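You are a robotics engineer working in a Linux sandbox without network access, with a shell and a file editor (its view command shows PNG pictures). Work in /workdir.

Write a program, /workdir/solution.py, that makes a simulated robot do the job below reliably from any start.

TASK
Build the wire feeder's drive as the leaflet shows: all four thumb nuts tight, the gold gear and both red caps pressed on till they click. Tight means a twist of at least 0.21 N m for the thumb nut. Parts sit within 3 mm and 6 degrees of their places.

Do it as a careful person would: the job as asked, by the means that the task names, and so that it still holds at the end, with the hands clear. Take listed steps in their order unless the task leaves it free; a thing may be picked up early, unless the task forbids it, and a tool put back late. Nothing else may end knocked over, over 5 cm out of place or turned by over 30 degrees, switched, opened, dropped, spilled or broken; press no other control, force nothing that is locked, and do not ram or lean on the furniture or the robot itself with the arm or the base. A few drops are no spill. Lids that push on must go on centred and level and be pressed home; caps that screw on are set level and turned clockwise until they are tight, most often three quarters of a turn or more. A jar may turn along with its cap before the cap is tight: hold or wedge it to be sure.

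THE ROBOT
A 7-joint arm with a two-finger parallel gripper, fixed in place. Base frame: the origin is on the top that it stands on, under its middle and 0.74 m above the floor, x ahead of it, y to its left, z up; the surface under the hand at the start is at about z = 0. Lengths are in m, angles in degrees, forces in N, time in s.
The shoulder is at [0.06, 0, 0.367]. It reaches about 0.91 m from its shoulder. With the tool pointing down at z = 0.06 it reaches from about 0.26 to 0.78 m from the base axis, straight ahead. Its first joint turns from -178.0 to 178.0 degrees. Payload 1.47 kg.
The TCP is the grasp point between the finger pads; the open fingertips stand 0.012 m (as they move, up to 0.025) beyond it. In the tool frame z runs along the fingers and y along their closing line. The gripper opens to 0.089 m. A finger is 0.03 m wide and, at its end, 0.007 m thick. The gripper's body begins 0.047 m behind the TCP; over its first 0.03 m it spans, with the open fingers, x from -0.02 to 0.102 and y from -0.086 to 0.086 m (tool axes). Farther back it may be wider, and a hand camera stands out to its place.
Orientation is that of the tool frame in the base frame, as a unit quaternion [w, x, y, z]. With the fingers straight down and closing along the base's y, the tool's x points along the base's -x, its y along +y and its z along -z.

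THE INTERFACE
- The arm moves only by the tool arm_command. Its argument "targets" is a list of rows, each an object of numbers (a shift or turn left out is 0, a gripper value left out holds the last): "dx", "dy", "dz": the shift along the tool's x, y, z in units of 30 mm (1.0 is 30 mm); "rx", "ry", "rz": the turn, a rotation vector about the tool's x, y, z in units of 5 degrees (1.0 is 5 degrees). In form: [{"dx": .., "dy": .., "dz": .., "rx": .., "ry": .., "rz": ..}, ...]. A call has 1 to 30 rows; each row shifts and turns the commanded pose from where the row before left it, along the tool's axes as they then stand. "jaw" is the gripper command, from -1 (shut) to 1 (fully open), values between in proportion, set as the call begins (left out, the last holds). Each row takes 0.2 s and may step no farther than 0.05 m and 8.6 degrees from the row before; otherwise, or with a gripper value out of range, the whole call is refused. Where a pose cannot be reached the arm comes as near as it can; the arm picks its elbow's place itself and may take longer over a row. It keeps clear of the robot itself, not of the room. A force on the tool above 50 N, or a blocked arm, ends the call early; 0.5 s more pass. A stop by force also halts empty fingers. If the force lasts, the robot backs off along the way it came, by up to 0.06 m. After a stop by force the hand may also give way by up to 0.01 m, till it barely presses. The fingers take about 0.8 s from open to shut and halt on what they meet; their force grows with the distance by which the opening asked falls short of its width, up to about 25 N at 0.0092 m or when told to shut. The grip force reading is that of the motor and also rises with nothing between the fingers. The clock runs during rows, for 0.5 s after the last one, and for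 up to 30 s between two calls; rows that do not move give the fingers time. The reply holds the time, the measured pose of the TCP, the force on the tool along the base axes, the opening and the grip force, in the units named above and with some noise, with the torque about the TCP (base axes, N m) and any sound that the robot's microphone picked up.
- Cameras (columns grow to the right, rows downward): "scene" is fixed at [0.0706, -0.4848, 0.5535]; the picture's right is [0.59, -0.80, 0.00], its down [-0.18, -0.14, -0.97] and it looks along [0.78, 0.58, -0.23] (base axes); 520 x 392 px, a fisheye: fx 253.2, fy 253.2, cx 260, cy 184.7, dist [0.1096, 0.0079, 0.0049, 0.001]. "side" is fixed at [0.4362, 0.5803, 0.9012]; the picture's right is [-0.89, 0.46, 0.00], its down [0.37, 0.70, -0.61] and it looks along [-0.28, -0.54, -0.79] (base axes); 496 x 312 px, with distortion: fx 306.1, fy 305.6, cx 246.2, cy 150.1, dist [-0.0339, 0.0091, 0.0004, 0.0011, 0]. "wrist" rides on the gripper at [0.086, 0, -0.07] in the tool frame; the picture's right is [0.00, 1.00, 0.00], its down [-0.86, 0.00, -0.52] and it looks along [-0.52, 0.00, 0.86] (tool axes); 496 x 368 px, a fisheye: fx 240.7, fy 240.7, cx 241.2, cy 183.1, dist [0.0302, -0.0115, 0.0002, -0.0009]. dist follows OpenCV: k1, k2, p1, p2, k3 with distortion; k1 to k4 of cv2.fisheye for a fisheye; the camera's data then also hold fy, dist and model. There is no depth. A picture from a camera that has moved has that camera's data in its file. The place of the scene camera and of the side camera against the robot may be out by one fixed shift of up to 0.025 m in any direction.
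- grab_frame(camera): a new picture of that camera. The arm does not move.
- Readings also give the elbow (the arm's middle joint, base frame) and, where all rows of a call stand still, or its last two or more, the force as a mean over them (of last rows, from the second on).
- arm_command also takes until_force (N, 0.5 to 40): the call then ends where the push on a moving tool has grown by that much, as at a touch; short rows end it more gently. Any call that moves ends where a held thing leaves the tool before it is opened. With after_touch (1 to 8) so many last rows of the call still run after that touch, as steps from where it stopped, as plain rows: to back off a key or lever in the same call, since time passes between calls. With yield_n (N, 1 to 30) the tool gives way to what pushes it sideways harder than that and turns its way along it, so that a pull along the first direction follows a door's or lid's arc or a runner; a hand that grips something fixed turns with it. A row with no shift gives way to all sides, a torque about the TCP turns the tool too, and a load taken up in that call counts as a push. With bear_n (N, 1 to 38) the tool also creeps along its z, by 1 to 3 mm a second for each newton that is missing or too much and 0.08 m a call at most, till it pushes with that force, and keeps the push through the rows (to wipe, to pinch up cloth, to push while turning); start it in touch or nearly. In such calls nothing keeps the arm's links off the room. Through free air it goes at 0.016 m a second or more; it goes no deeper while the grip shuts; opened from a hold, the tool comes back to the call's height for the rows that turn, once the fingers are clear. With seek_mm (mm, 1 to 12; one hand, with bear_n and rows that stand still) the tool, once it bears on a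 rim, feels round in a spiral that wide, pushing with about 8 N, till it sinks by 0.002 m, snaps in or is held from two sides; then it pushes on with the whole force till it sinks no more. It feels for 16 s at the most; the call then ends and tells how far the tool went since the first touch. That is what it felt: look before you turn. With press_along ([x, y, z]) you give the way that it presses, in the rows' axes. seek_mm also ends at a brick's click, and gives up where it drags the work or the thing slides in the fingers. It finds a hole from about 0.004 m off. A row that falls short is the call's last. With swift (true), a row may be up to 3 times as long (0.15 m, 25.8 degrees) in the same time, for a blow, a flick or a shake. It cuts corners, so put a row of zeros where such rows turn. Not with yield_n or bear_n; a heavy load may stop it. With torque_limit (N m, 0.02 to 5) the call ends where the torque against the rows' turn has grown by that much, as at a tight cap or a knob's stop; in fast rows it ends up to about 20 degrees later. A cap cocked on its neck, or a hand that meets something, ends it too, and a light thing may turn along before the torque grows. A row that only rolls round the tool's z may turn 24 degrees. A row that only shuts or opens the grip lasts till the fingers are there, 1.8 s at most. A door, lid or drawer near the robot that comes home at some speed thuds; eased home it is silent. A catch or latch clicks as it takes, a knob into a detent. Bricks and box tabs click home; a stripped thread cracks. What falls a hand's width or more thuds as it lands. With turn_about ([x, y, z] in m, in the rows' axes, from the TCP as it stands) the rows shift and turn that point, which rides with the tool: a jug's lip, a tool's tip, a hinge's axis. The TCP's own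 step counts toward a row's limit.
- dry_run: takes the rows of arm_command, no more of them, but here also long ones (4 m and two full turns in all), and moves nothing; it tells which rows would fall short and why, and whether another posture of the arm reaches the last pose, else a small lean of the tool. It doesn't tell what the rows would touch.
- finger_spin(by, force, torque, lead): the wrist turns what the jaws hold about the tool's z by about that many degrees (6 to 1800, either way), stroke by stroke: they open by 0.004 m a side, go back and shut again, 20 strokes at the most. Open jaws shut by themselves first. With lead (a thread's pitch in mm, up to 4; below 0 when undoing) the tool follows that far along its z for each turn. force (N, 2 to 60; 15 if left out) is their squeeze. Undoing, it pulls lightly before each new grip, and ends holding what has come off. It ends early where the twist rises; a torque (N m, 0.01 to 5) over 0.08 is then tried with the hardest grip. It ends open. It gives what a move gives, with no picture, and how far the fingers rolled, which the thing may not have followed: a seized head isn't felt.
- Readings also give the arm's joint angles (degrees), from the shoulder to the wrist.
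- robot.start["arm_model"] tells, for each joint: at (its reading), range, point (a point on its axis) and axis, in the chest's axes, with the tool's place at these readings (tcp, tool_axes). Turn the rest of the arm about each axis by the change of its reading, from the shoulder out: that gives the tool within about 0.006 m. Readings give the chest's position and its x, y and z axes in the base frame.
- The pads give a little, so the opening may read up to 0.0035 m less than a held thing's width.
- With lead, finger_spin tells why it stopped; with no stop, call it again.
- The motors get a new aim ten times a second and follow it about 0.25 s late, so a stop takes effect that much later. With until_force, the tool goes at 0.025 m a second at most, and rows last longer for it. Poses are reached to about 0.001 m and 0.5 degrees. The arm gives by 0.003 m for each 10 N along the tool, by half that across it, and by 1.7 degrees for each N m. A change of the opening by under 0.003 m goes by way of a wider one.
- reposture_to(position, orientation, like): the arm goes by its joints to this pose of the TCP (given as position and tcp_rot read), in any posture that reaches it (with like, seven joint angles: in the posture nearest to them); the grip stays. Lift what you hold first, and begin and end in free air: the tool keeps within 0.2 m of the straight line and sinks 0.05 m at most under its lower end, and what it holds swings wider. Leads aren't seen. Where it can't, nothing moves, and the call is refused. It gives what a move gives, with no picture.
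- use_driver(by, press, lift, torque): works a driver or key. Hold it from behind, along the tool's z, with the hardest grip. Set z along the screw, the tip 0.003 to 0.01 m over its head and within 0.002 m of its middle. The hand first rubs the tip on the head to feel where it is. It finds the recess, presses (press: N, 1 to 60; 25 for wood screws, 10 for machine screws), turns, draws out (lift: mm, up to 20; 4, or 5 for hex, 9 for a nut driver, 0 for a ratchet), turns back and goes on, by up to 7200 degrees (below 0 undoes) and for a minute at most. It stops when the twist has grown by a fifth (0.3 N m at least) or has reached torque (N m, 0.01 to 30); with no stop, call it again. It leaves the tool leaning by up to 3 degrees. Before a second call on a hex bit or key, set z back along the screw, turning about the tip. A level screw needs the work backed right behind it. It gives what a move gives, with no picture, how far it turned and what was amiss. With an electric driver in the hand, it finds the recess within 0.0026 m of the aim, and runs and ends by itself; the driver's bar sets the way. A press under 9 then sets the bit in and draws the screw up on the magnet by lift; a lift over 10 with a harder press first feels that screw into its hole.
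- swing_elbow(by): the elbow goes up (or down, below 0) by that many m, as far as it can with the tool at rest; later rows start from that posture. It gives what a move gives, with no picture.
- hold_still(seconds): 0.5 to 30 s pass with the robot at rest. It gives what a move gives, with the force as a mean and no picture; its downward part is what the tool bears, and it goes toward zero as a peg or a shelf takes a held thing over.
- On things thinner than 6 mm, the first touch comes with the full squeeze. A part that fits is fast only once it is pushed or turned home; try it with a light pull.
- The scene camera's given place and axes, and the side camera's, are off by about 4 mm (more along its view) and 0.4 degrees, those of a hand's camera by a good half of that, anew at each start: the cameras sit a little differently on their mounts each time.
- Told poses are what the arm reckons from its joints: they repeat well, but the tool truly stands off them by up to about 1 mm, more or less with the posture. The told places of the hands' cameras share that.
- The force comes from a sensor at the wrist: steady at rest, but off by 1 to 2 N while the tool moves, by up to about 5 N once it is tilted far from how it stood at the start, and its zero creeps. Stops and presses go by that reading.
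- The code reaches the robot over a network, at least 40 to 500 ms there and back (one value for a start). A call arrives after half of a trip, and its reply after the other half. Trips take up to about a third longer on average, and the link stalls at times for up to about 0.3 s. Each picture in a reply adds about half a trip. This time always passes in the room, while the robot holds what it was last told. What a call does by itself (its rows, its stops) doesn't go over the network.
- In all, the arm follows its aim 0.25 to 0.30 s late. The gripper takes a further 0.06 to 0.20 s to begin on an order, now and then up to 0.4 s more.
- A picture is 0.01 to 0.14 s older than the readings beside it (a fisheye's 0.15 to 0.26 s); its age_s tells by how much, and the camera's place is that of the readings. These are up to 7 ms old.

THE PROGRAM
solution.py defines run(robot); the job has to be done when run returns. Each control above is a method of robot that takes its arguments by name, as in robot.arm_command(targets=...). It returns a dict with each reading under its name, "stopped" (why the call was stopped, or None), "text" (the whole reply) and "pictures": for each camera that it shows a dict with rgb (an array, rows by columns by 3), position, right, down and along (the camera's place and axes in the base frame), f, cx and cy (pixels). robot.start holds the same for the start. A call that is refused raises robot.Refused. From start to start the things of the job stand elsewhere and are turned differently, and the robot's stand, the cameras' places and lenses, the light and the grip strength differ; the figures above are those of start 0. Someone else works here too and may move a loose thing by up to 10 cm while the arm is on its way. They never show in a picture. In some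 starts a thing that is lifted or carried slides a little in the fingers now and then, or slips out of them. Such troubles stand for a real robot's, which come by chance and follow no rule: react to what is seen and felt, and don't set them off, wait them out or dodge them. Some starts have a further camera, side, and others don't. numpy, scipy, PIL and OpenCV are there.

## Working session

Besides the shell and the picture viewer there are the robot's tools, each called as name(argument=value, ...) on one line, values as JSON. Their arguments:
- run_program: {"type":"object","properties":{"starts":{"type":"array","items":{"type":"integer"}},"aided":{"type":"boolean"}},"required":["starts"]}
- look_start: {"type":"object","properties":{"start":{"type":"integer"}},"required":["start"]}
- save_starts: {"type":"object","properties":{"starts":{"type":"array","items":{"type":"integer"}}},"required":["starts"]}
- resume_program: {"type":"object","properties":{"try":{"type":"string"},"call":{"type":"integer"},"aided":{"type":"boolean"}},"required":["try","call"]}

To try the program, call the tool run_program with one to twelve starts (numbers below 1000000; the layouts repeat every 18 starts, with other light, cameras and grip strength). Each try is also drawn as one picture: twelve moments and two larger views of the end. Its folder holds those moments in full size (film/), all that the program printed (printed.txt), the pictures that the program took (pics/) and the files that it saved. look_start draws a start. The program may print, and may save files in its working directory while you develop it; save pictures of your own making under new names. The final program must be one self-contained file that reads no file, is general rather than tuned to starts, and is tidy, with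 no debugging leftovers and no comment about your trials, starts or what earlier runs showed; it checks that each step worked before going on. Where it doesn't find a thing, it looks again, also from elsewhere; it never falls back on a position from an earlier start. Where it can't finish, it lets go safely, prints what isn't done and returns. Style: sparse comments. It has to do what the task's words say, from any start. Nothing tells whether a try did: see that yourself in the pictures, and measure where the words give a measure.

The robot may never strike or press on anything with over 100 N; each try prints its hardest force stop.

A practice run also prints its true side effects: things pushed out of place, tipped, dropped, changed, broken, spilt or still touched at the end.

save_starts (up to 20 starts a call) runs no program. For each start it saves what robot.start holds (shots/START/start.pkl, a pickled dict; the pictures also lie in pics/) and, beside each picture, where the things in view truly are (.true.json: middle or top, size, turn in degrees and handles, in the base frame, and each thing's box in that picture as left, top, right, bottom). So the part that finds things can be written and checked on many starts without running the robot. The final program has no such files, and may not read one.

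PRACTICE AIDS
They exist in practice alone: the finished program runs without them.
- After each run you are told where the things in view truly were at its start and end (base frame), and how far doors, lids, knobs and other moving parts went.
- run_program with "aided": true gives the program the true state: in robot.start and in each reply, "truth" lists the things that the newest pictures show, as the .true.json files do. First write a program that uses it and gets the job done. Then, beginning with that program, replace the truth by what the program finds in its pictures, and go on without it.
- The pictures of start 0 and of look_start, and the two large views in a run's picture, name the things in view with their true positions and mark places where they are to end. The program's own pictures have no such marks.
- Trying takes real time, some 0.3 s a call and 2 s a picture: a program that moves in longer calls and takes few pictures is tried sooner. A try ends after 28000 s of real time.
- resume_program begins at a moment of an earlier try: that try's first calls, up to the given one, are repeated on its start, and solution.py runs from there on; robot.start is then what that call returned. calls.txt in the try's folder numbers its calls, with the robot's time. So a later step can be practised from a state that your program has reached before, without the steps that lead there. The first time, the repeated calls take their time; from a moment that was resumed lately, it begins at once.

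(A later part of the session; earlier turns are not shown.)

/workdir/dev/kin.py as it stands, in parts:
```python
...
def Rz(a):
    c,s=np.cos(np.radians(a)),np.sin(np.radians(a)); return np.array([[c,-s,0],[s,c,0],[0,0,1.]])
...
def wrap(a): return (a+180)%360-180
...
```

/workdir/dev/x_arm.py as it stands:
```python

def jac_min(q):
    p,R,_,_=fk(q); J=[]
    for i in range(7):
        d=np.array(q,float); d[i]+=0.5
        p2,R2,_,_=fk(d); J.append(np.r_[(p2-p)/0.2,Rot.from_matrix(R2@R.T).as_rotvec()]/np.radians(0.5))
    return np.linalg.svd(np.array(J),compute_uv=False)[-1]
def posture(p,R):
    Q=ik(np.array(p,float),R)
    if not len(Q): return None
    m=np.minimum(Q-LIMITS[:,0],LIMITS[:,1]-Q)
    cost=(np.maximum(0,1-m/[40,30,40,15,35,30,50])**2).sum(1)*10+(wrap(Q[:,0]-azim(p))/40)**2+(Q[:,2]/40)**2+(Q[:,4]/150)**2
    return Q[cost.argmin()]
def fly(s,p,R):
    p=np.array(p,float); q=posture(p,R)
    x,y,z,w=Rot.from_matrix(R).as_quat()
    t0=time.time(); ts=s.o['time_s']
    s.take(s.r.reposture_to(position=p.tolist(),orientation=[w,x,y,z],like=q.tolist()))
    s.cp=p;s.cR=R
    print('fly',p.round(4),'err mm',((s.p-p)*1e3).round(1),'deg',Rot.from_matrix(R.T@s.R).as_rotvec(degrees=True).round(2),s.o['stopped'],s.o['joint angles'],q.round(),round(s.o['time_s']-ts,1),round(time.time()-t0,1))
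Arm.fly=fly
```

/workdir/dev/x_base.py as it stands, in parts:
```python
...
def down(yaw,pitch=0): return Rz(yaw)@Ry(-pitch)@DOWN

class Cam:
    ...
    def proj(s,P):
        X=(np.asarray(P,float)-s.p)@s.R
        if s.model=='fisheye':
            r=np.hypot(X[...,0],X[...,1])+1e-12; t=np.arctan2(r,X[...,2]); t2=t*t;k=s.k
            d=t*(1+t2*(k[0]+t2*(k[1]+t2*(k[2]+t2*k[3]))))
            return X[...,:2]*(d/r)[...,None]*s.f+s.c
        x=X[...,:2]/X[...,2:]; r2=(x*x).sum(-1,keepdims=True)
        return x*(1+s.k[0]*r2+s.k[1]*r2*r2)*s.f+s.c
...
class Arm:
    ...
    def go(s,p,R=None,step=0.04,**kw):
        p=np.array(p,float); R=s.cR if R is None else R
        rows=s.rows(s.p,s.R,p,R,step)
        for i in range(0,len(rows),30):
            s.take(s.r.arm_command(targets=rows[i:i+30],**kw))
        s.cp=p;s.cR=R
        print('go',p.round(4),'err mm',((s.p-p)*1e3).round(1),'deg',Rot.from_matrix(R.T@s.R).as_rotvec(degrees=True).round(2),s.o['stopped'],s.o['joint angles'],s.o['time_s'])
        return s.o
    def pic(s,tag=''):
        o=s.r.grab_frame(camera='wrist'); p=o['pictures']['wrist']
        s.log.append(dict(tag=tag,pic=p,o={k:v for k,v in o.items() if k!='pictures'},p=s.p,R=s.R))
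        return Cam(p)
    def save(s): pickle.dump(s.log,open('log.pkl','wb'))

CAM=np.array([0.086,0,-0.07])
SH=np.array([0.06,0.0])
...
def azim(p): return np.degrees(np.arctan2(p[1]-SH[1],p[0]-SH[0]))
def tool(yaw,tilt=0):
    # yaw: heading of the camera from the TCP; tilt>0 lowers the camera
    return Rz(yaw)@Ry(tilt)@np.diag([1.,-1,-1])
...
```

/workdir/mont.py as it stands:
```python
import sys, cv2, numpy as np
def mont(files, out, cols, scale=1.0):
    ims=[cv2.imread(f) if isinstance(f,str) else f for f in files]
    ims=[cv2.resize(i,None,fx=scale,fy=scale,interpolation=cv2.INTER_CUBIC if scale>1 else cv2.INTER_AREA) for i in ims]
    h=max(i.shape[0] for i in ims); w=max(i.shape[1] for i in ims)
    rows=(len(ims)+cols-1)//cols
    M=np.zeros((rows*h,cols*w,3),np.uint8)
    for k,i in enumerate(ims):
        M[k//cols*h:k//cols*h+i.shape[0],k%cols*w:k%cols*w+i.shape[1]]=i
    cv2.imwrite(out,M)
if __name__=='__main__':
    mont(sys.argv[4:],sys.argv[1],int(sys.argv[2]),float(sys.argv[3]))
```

View /workdir/pics/a.png

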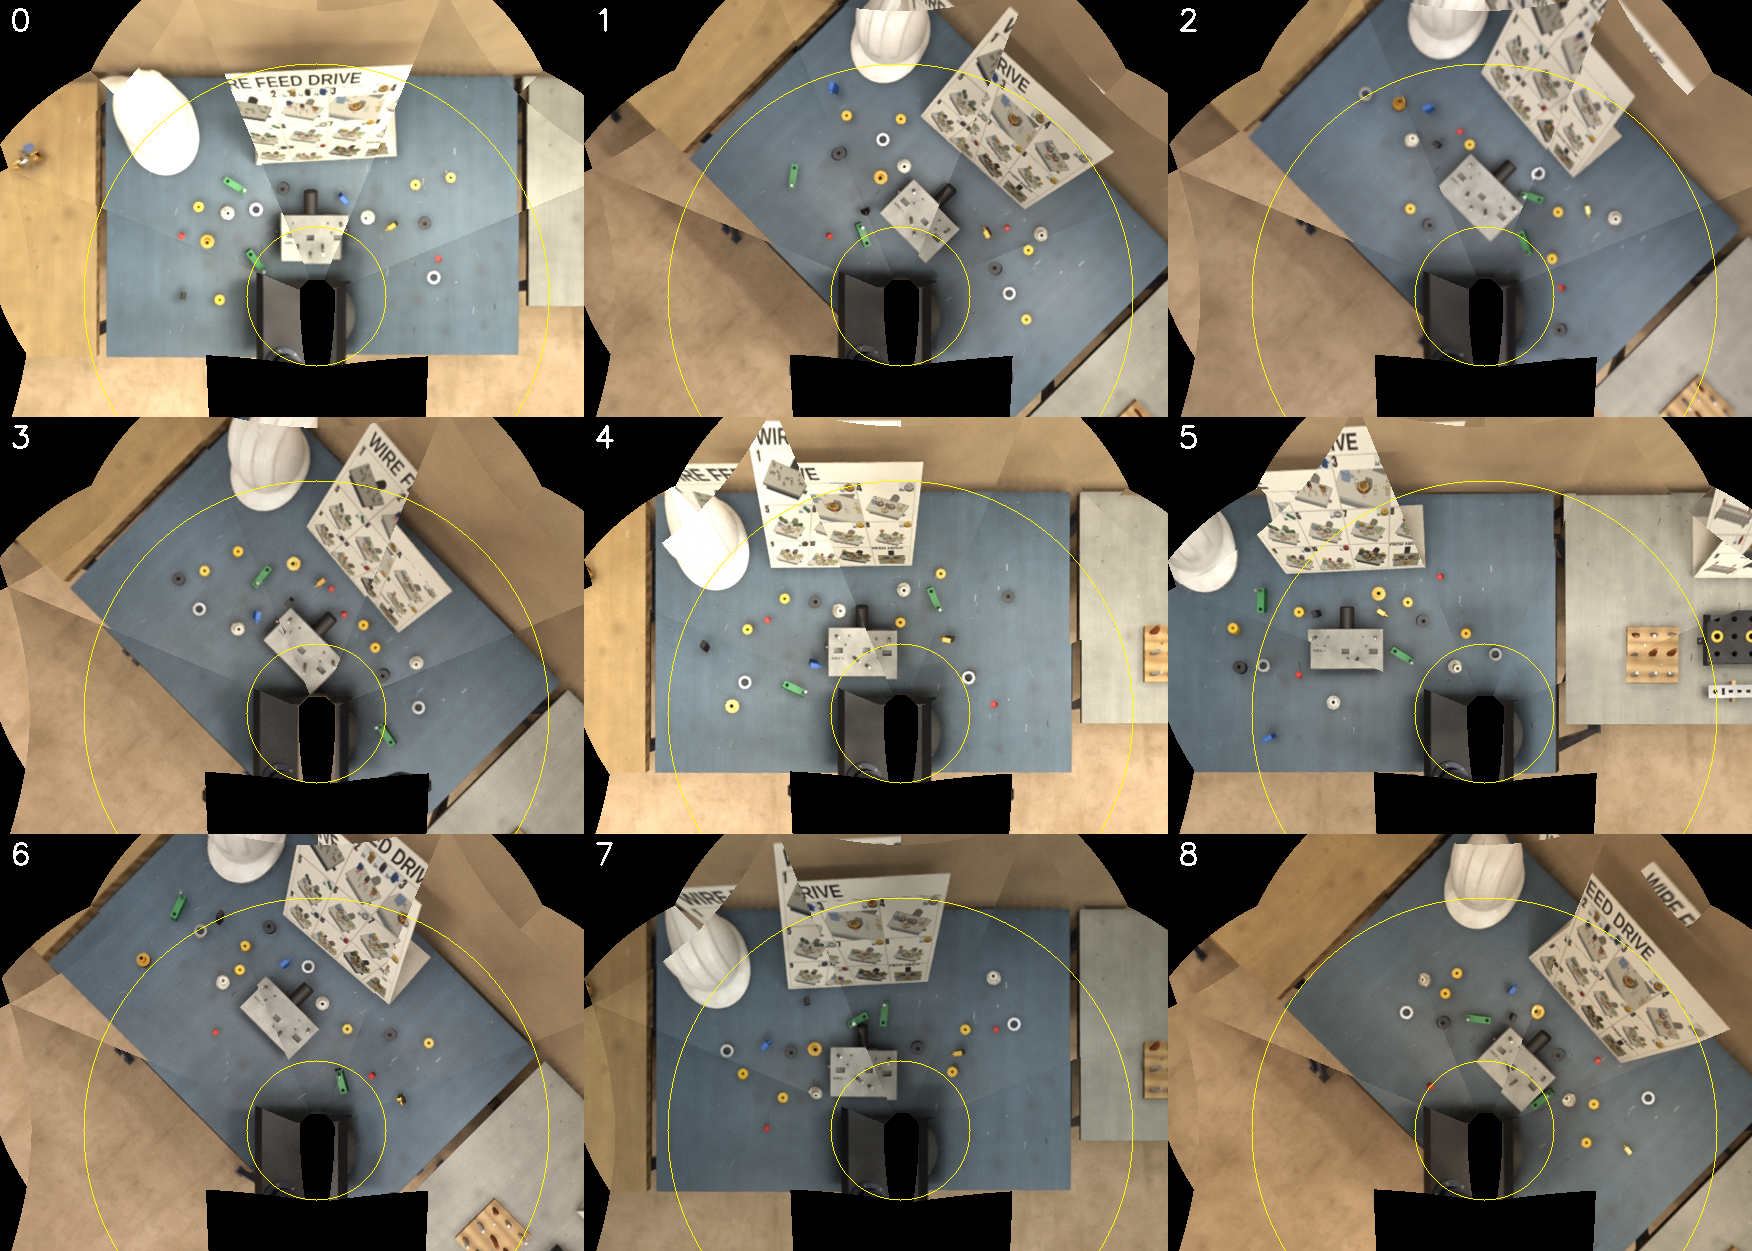

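View /workdir/pics/b.png

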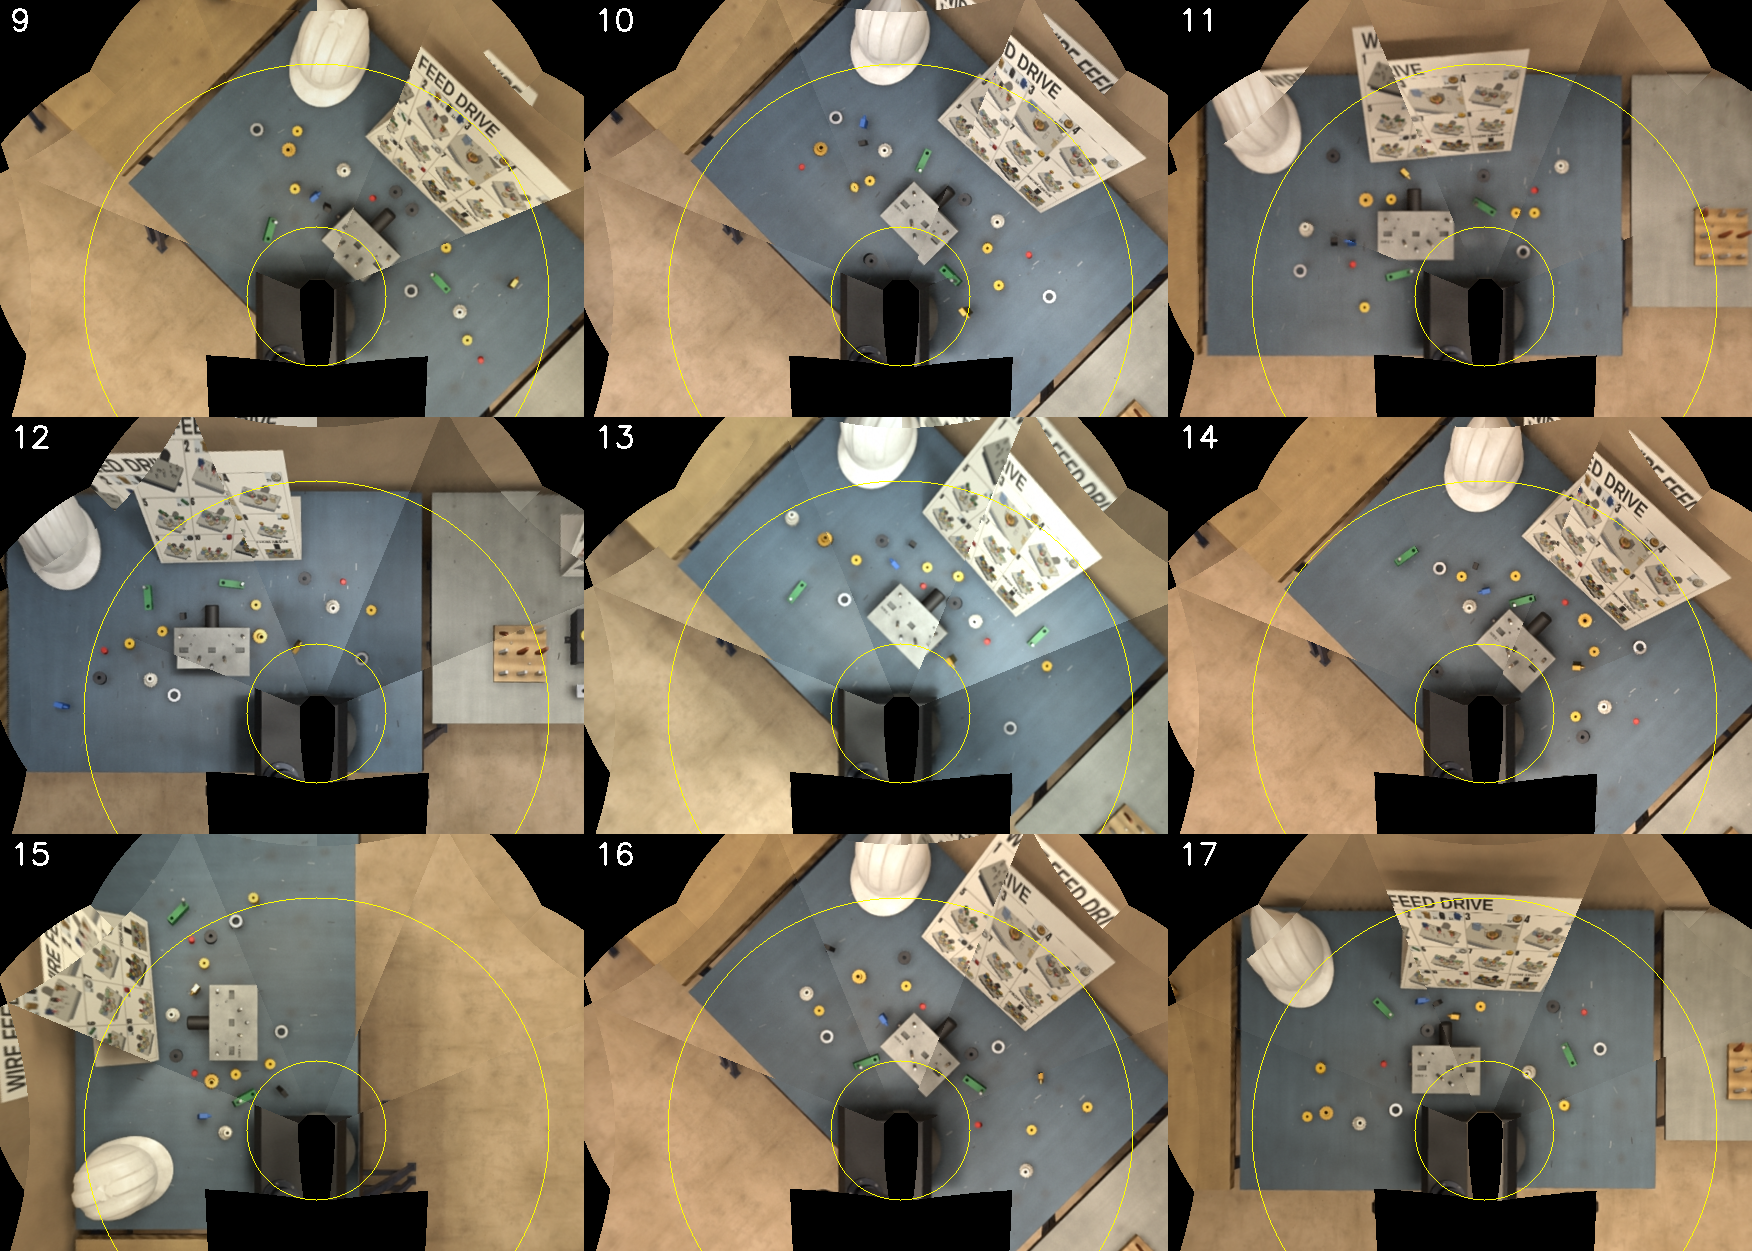

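```bash
cd /workdir; cat dev/x_base.py dev/kin.py dev/x_arm.py > solution.py; cat >> solution.py <<'E'
def run(robot):
    np.set_printoptions(suppress=True,linewidth=200)
    a=Arm(robot)
    t0=time.time()
    T=robot.start['truth']
    import io,contextlib
    buf=io.StringIO()
    def look(P,R,tag,t=None,up=0.08):
        P=np.array(P,float)
        try:
            if posture(P,R) is None or posture(P+[0,0,up],R) is None: return
            a.fly(P+[0,0,up],R)
        except robot.Refused as e:
            print('refused',e); return
        if up: a.go(P)
        a.pic(tag); a.log[-1]['t']=t
        if up: a.go(P+[0,0,up])
    with contextlib.redirect_stdout(buf):
        c=np.array([0.258,0.418,0])
        for yaw in (-60,0,60,120,180):
            look(c+[0,0,0.16]-Rz(yaw)@[0.03,0,0],tool(yaw),'plate',up=0)
        for yaw,dx,dy in ((180,-0.0,0),(90,0,0.05),(0,0.02,0.05),(0,0.02,-0.05),(-80,0,-0.05)):
            look(c+[dx,dy,0.112],tool(yaw,25),'plate',up=0.04)
        o=np.array([0.503,0.40,0]); up=np.array([0.15,0.006,0.285]); up/=np.linalg.norm(up); lat=np.array([-0.04,1,0]); lat/=np.linalg.norm(lat)
        n=np.cross(up,lat); R=down(2,25)
        for u in [-0.155,-0.05,0.05,0.155]:
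            look(o+up*0.05+lat*u+n*0.145-R@CAM,R,'leaf',up=0.03)
        a.go(a.p+[-0.1,0,0.08])
        seen=set()
        for t in sorted(T,key=lambda t:-azim(t['centre'])):
            if t['name'] in seen: continue
            p=np.array(t['centre'])
            if not 0.28<np.linalg.norm(p[:2]-SH)<0.69: continue
            seen.add(t['name']); p[2]=0
            az=azim(p); far=np.linalg.norm(p[:2]-SH)>0.55
            y1=az+(60 if far else 90)
            if 'guide' in t['name'] or 'arm' in t['name']:
                y1=min([t['yaw']+90,t['yaw']-90],key=lambda y:abs(wrap(y-180-(az if far else 0))))
            for yaw,tilt,off,z in [(az+(30 if far else 100),5,0.075,0.06),(y1,30,0.055,0.062),(az+170,20,0.06,0.06)]:
                look(p+[0,0,z]-Rz(yaw)@[off,0,0],tool(yaw,tilt),t['name'],t)
    a.save(); open('out.txt','w').write(buf.getvalue())
    print(time.time()-t0)
E
```

```text
(no output)
```

run_program(starts=[5], aided=true)

```text
start 5: the program ran to its end; ended at 262 s after 163 calls; force stops 0; side effects: none; picture: runs/008_start5/film.png
truly, at the start (base frame, m): inlet guide middle [-0.013, 0.65, 0.02], turned 115.0 degrees; middle guide middle [0.363, 0.505, 0.02], turned -160.0 degrees; outlet guide middle [0.364, 0.31, 0.02], turned 59.0 degrees; roll gear middle [0.093, 0.458, 0.014], turned 91.0 degrees; grooved roll middle [0.205, 0.668, 0.006], turned 66.0 degrees; pressure arm middle [0.403, 0.675, 0.019], turned -1.0 degrees; pressure roll middle [0.201, 0.741, 0.006], turned -97.0 degrees; roll gear middle [0.203, 0.094, 0.014], turned 46.0 degrees; grooved roll middle [0.243, -0.029, 0.006], turned 57.0 degrees; pressure arm middle [0.237, 0.252, 0.019], turned -122.0 degrees; pressure roll middle [0.34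, 0.189, 0.006], turned -84.0 degrees; drive gear middle [0.422, 0.322, 0.012], turned 48.0 degrees; roll cap middle [0.177, 0.562, 0.008], turned -8.0 degrees; thumb nut middle [0.368, 0.56, 0.009], turned -85.0 degrees; thumb nut middle [0.315, 0.756, 0.009], turned 32.0 degrees; roll cap middle [0.475, 0.138, 0.008], turned -113.0 degrees
truly, at the end (base frame, m): inlet guide middle [-0.013, 0.65, 0.02], turned 115.0 degrees; middle guide middle [0.363, 0.505, 0.02], turned -160.0 degrees; outlet guide middle [0.364, 0.31, 0.02], turned 59.0 degrees; roll gear middle [0.093, 0.458, 0.014], turned 91.0 degrees; grooved roll middle [0.205, 0.668, 0.006], turned 66.0 degrees; pressure arm middle [0.403, 0.675, 0.019], turned -1.0 degrees; pressure roll middle [0.201, 0.741, 0.006], turned -97.0 degrees; roll gear middle [0.203, 0.094, 0.014], turned 46.0 degrees; grooved roll middle [0.243, -0.029, 0.006], turned 57.0 degrees; pressure arm middle [0.237, 0.252, 0.019], turned -122.0 degrees; pressure roll middle [0.34, 0.189, 0.006], turned -84.0 degrees; drive gear middle [0.422, 0.322, 0.012], turned 48.0 degrees; roll cap middle [0.177, 0.562, 0.008], turned -8.0 degrees; thumb nut middle [0.368, 0.56, 0.009], turned -85.0 degrees; thumb nut middle [0.315, 0.756, 0.009], turned 32.0 degrees; roll cap middle [0.475, 0.138, 0.008], turned -113.0 degrees
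173.7203311920166
```

```bash
cd /workdir; grep -v None runs/008*/out.txt | cut -c1-200; cat > dev/t2.py <<'E'
import sys,glob; sys.path.insert(0,'dev')
from x_base import *
sys.path.insert(0,'.')
from mont import mont
L=pickle.load(open('runs/008_start5/log.pkl','rb'))
def zoom(c,P,size,n=380):
    z=P-c.p; d=np.linalg.norm(z); z/=d; x=np.cross(z,[0,0,1]); x/=np.linalg.norm(x); y=np.cross(z,x)
    g=np.linspace(-size/2,size/2,n)
    Q=P+g[None,:,None]*x+g[:,None,None]*y
    return cv2.remap(c.rgb,c.proj(Q).astype(np.float32),None,cv2.INTER_CUBIC)[:,:,::-1].copy()
ims=[]
for i,l in enumerate(L):
    if l.get('t'):
        im=zoom(Cam(l['pic']),np.array(l['t']['centre']),max(l['t']['size'])*1.2+0.01,320); cv2.putText(im,f"{i} {l['tag']}",(5,20),0,0.6,(0,0,0),2); ims.append(im)
mont(ims,'pics/a.png',6)
mont([l['pic']['rgb'][::-1,::-1,::-1][70:290,130:380] for l in L if l['tag']=='leaf'],'pics/b.png',2,3)
E
python3 dev/t2.py
```

```text
(no output)
```

View /workdir/pics/a.png

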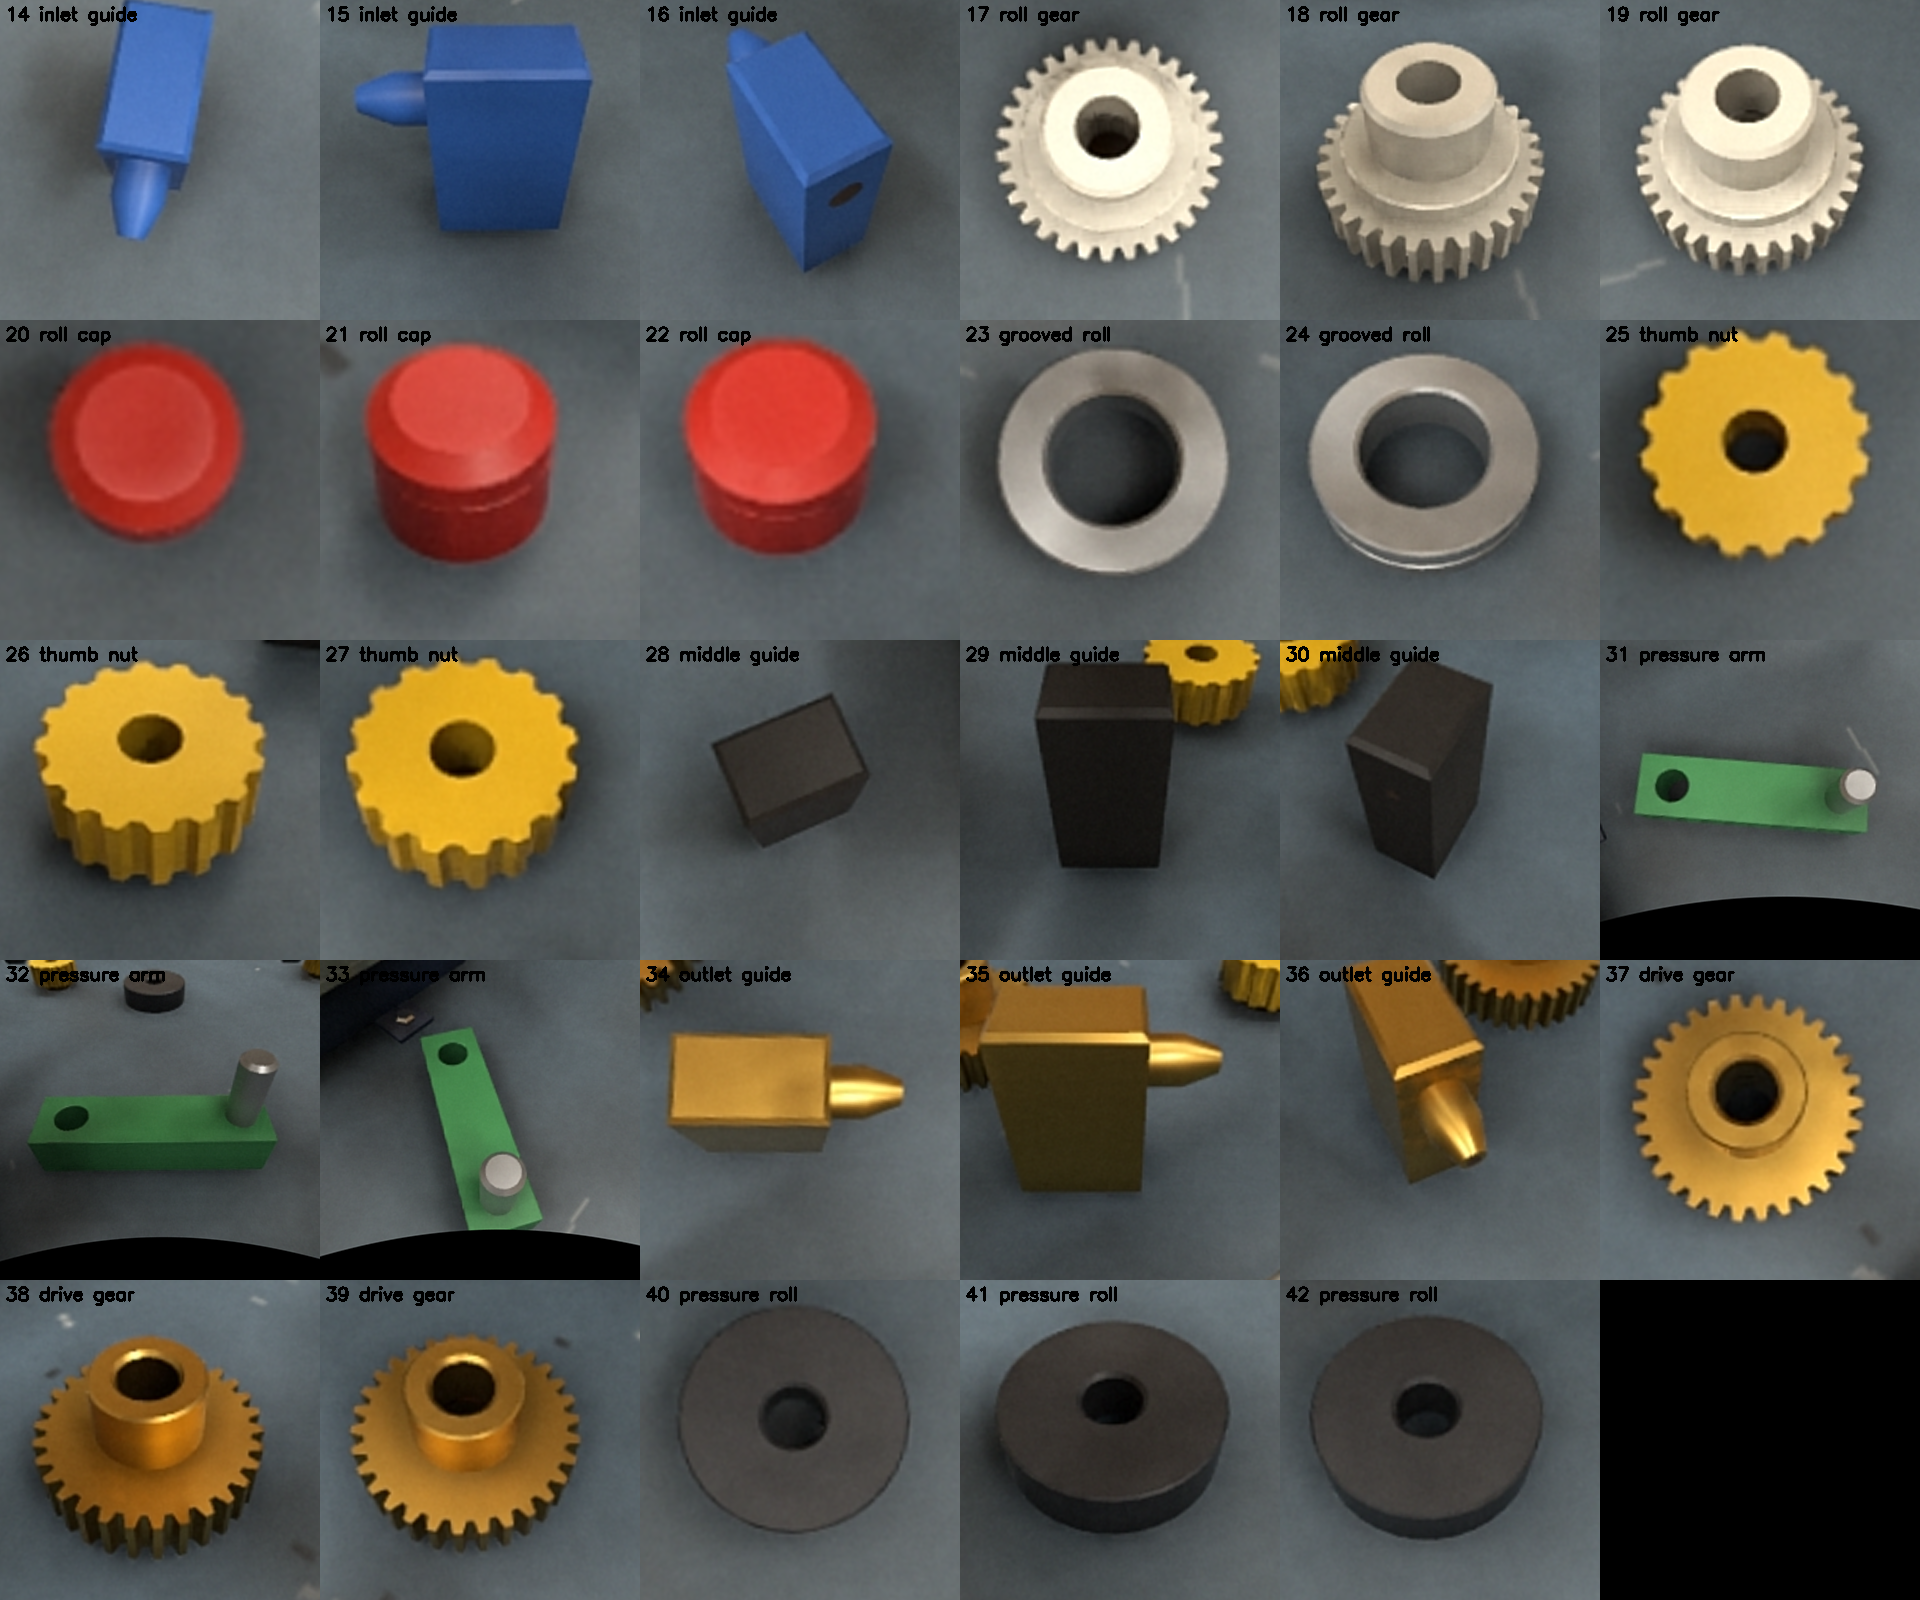

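View /workdir/pics/b.png

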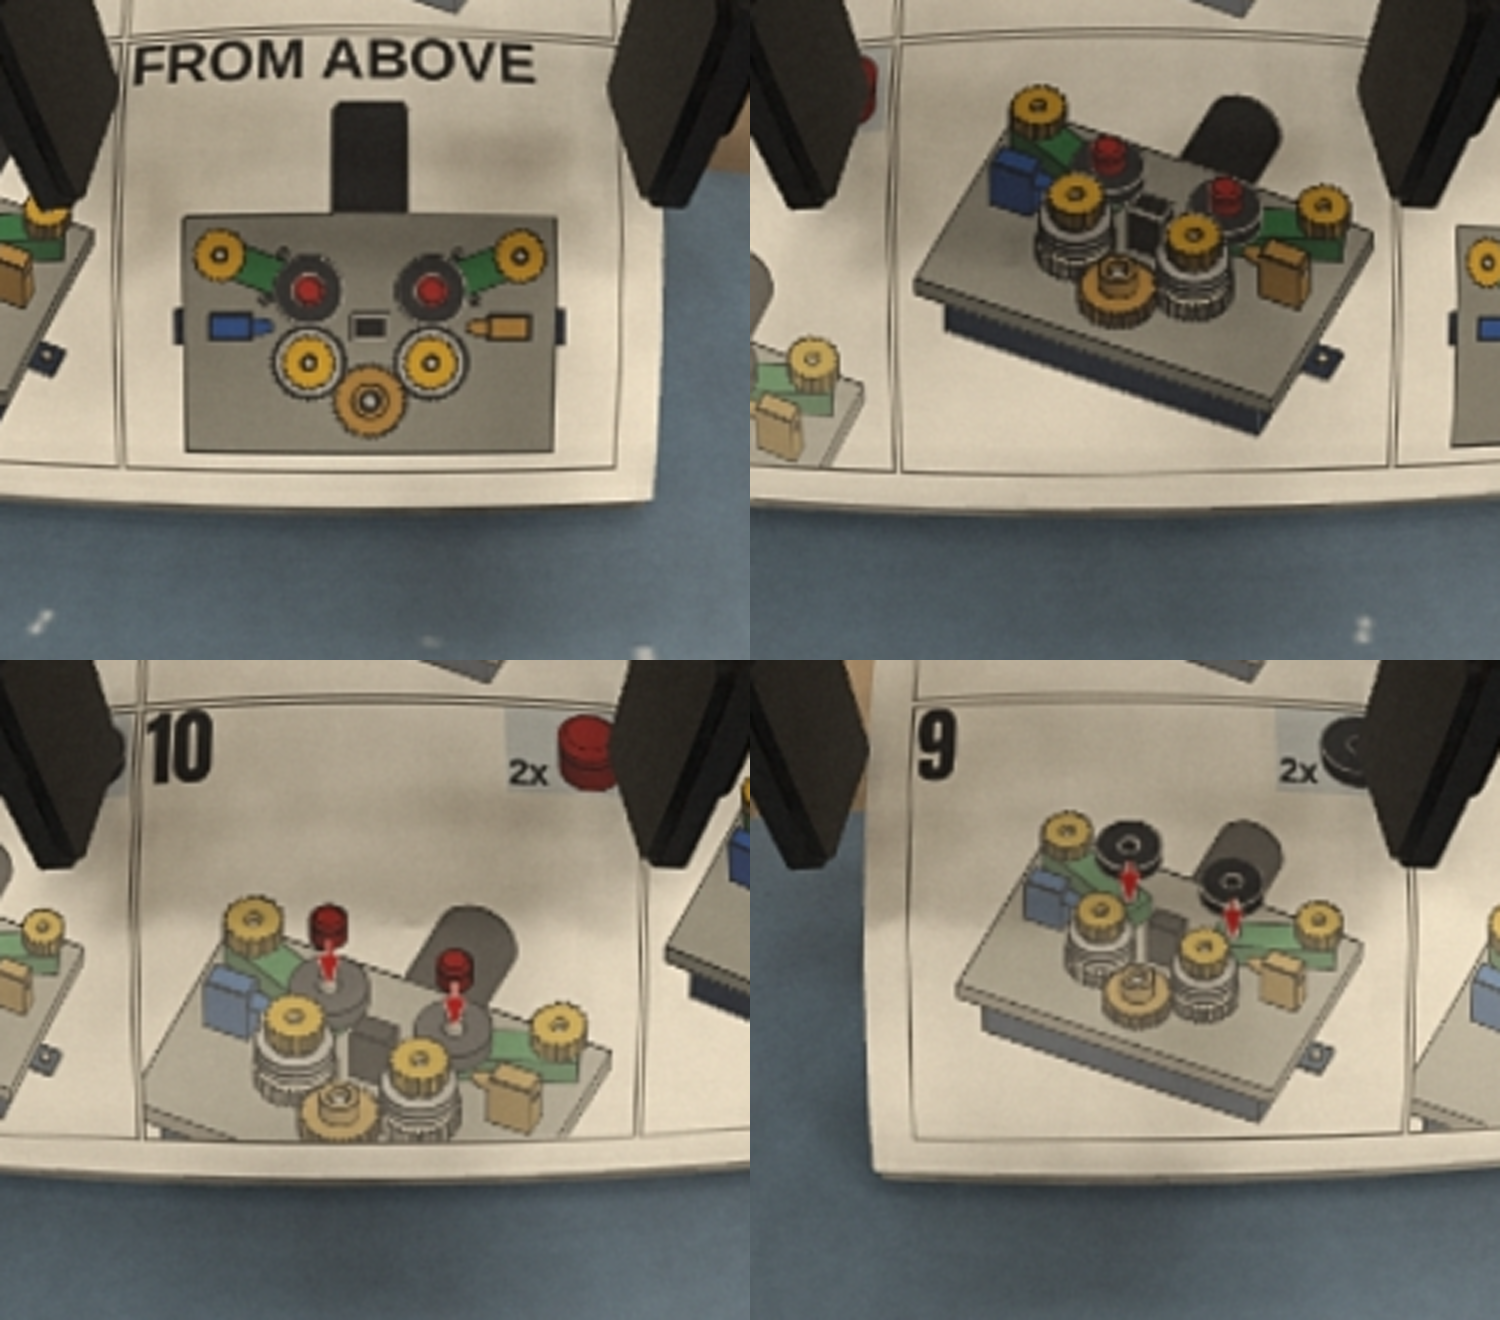

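```bash
cd /workdir
cat > dev/t2.py <<'E'
import sys,glob; sys.path.insert(0,'dev')
from x_base import *
sys.path.insert(0,'.')
from mont import mont
L=pickle.load(open('runs/008_start5/log.pkl','rb'))
ims=[]
U,V=np.meshgrid(np.arange(-0.12,0.12,0.00025),np.arange(0.085,-0.085,-0.00025))
for i in [1,4,5,6]:
    c=Cam(L[i]['pic'])
    P=np.dstack([0.26+V,0.418-U,0*U+0.045])
    im=cv2.remap(c.rgb,c.proj(P).astype(np.float32),None,cv2.INTER_CUBIC)[:,:,::-1].copy()
    print(c.p)
    ims.append(im)
mont(ims,'pics/a.png',2)
E
python3 dev/t2.py
```

```text
[0.3131 0.4184 0.23  ]
[0.2018 0.4184 0.2312]
[0.1497 0.4185 0.14  ]
[0.2579 0.5758 0.1397]
```

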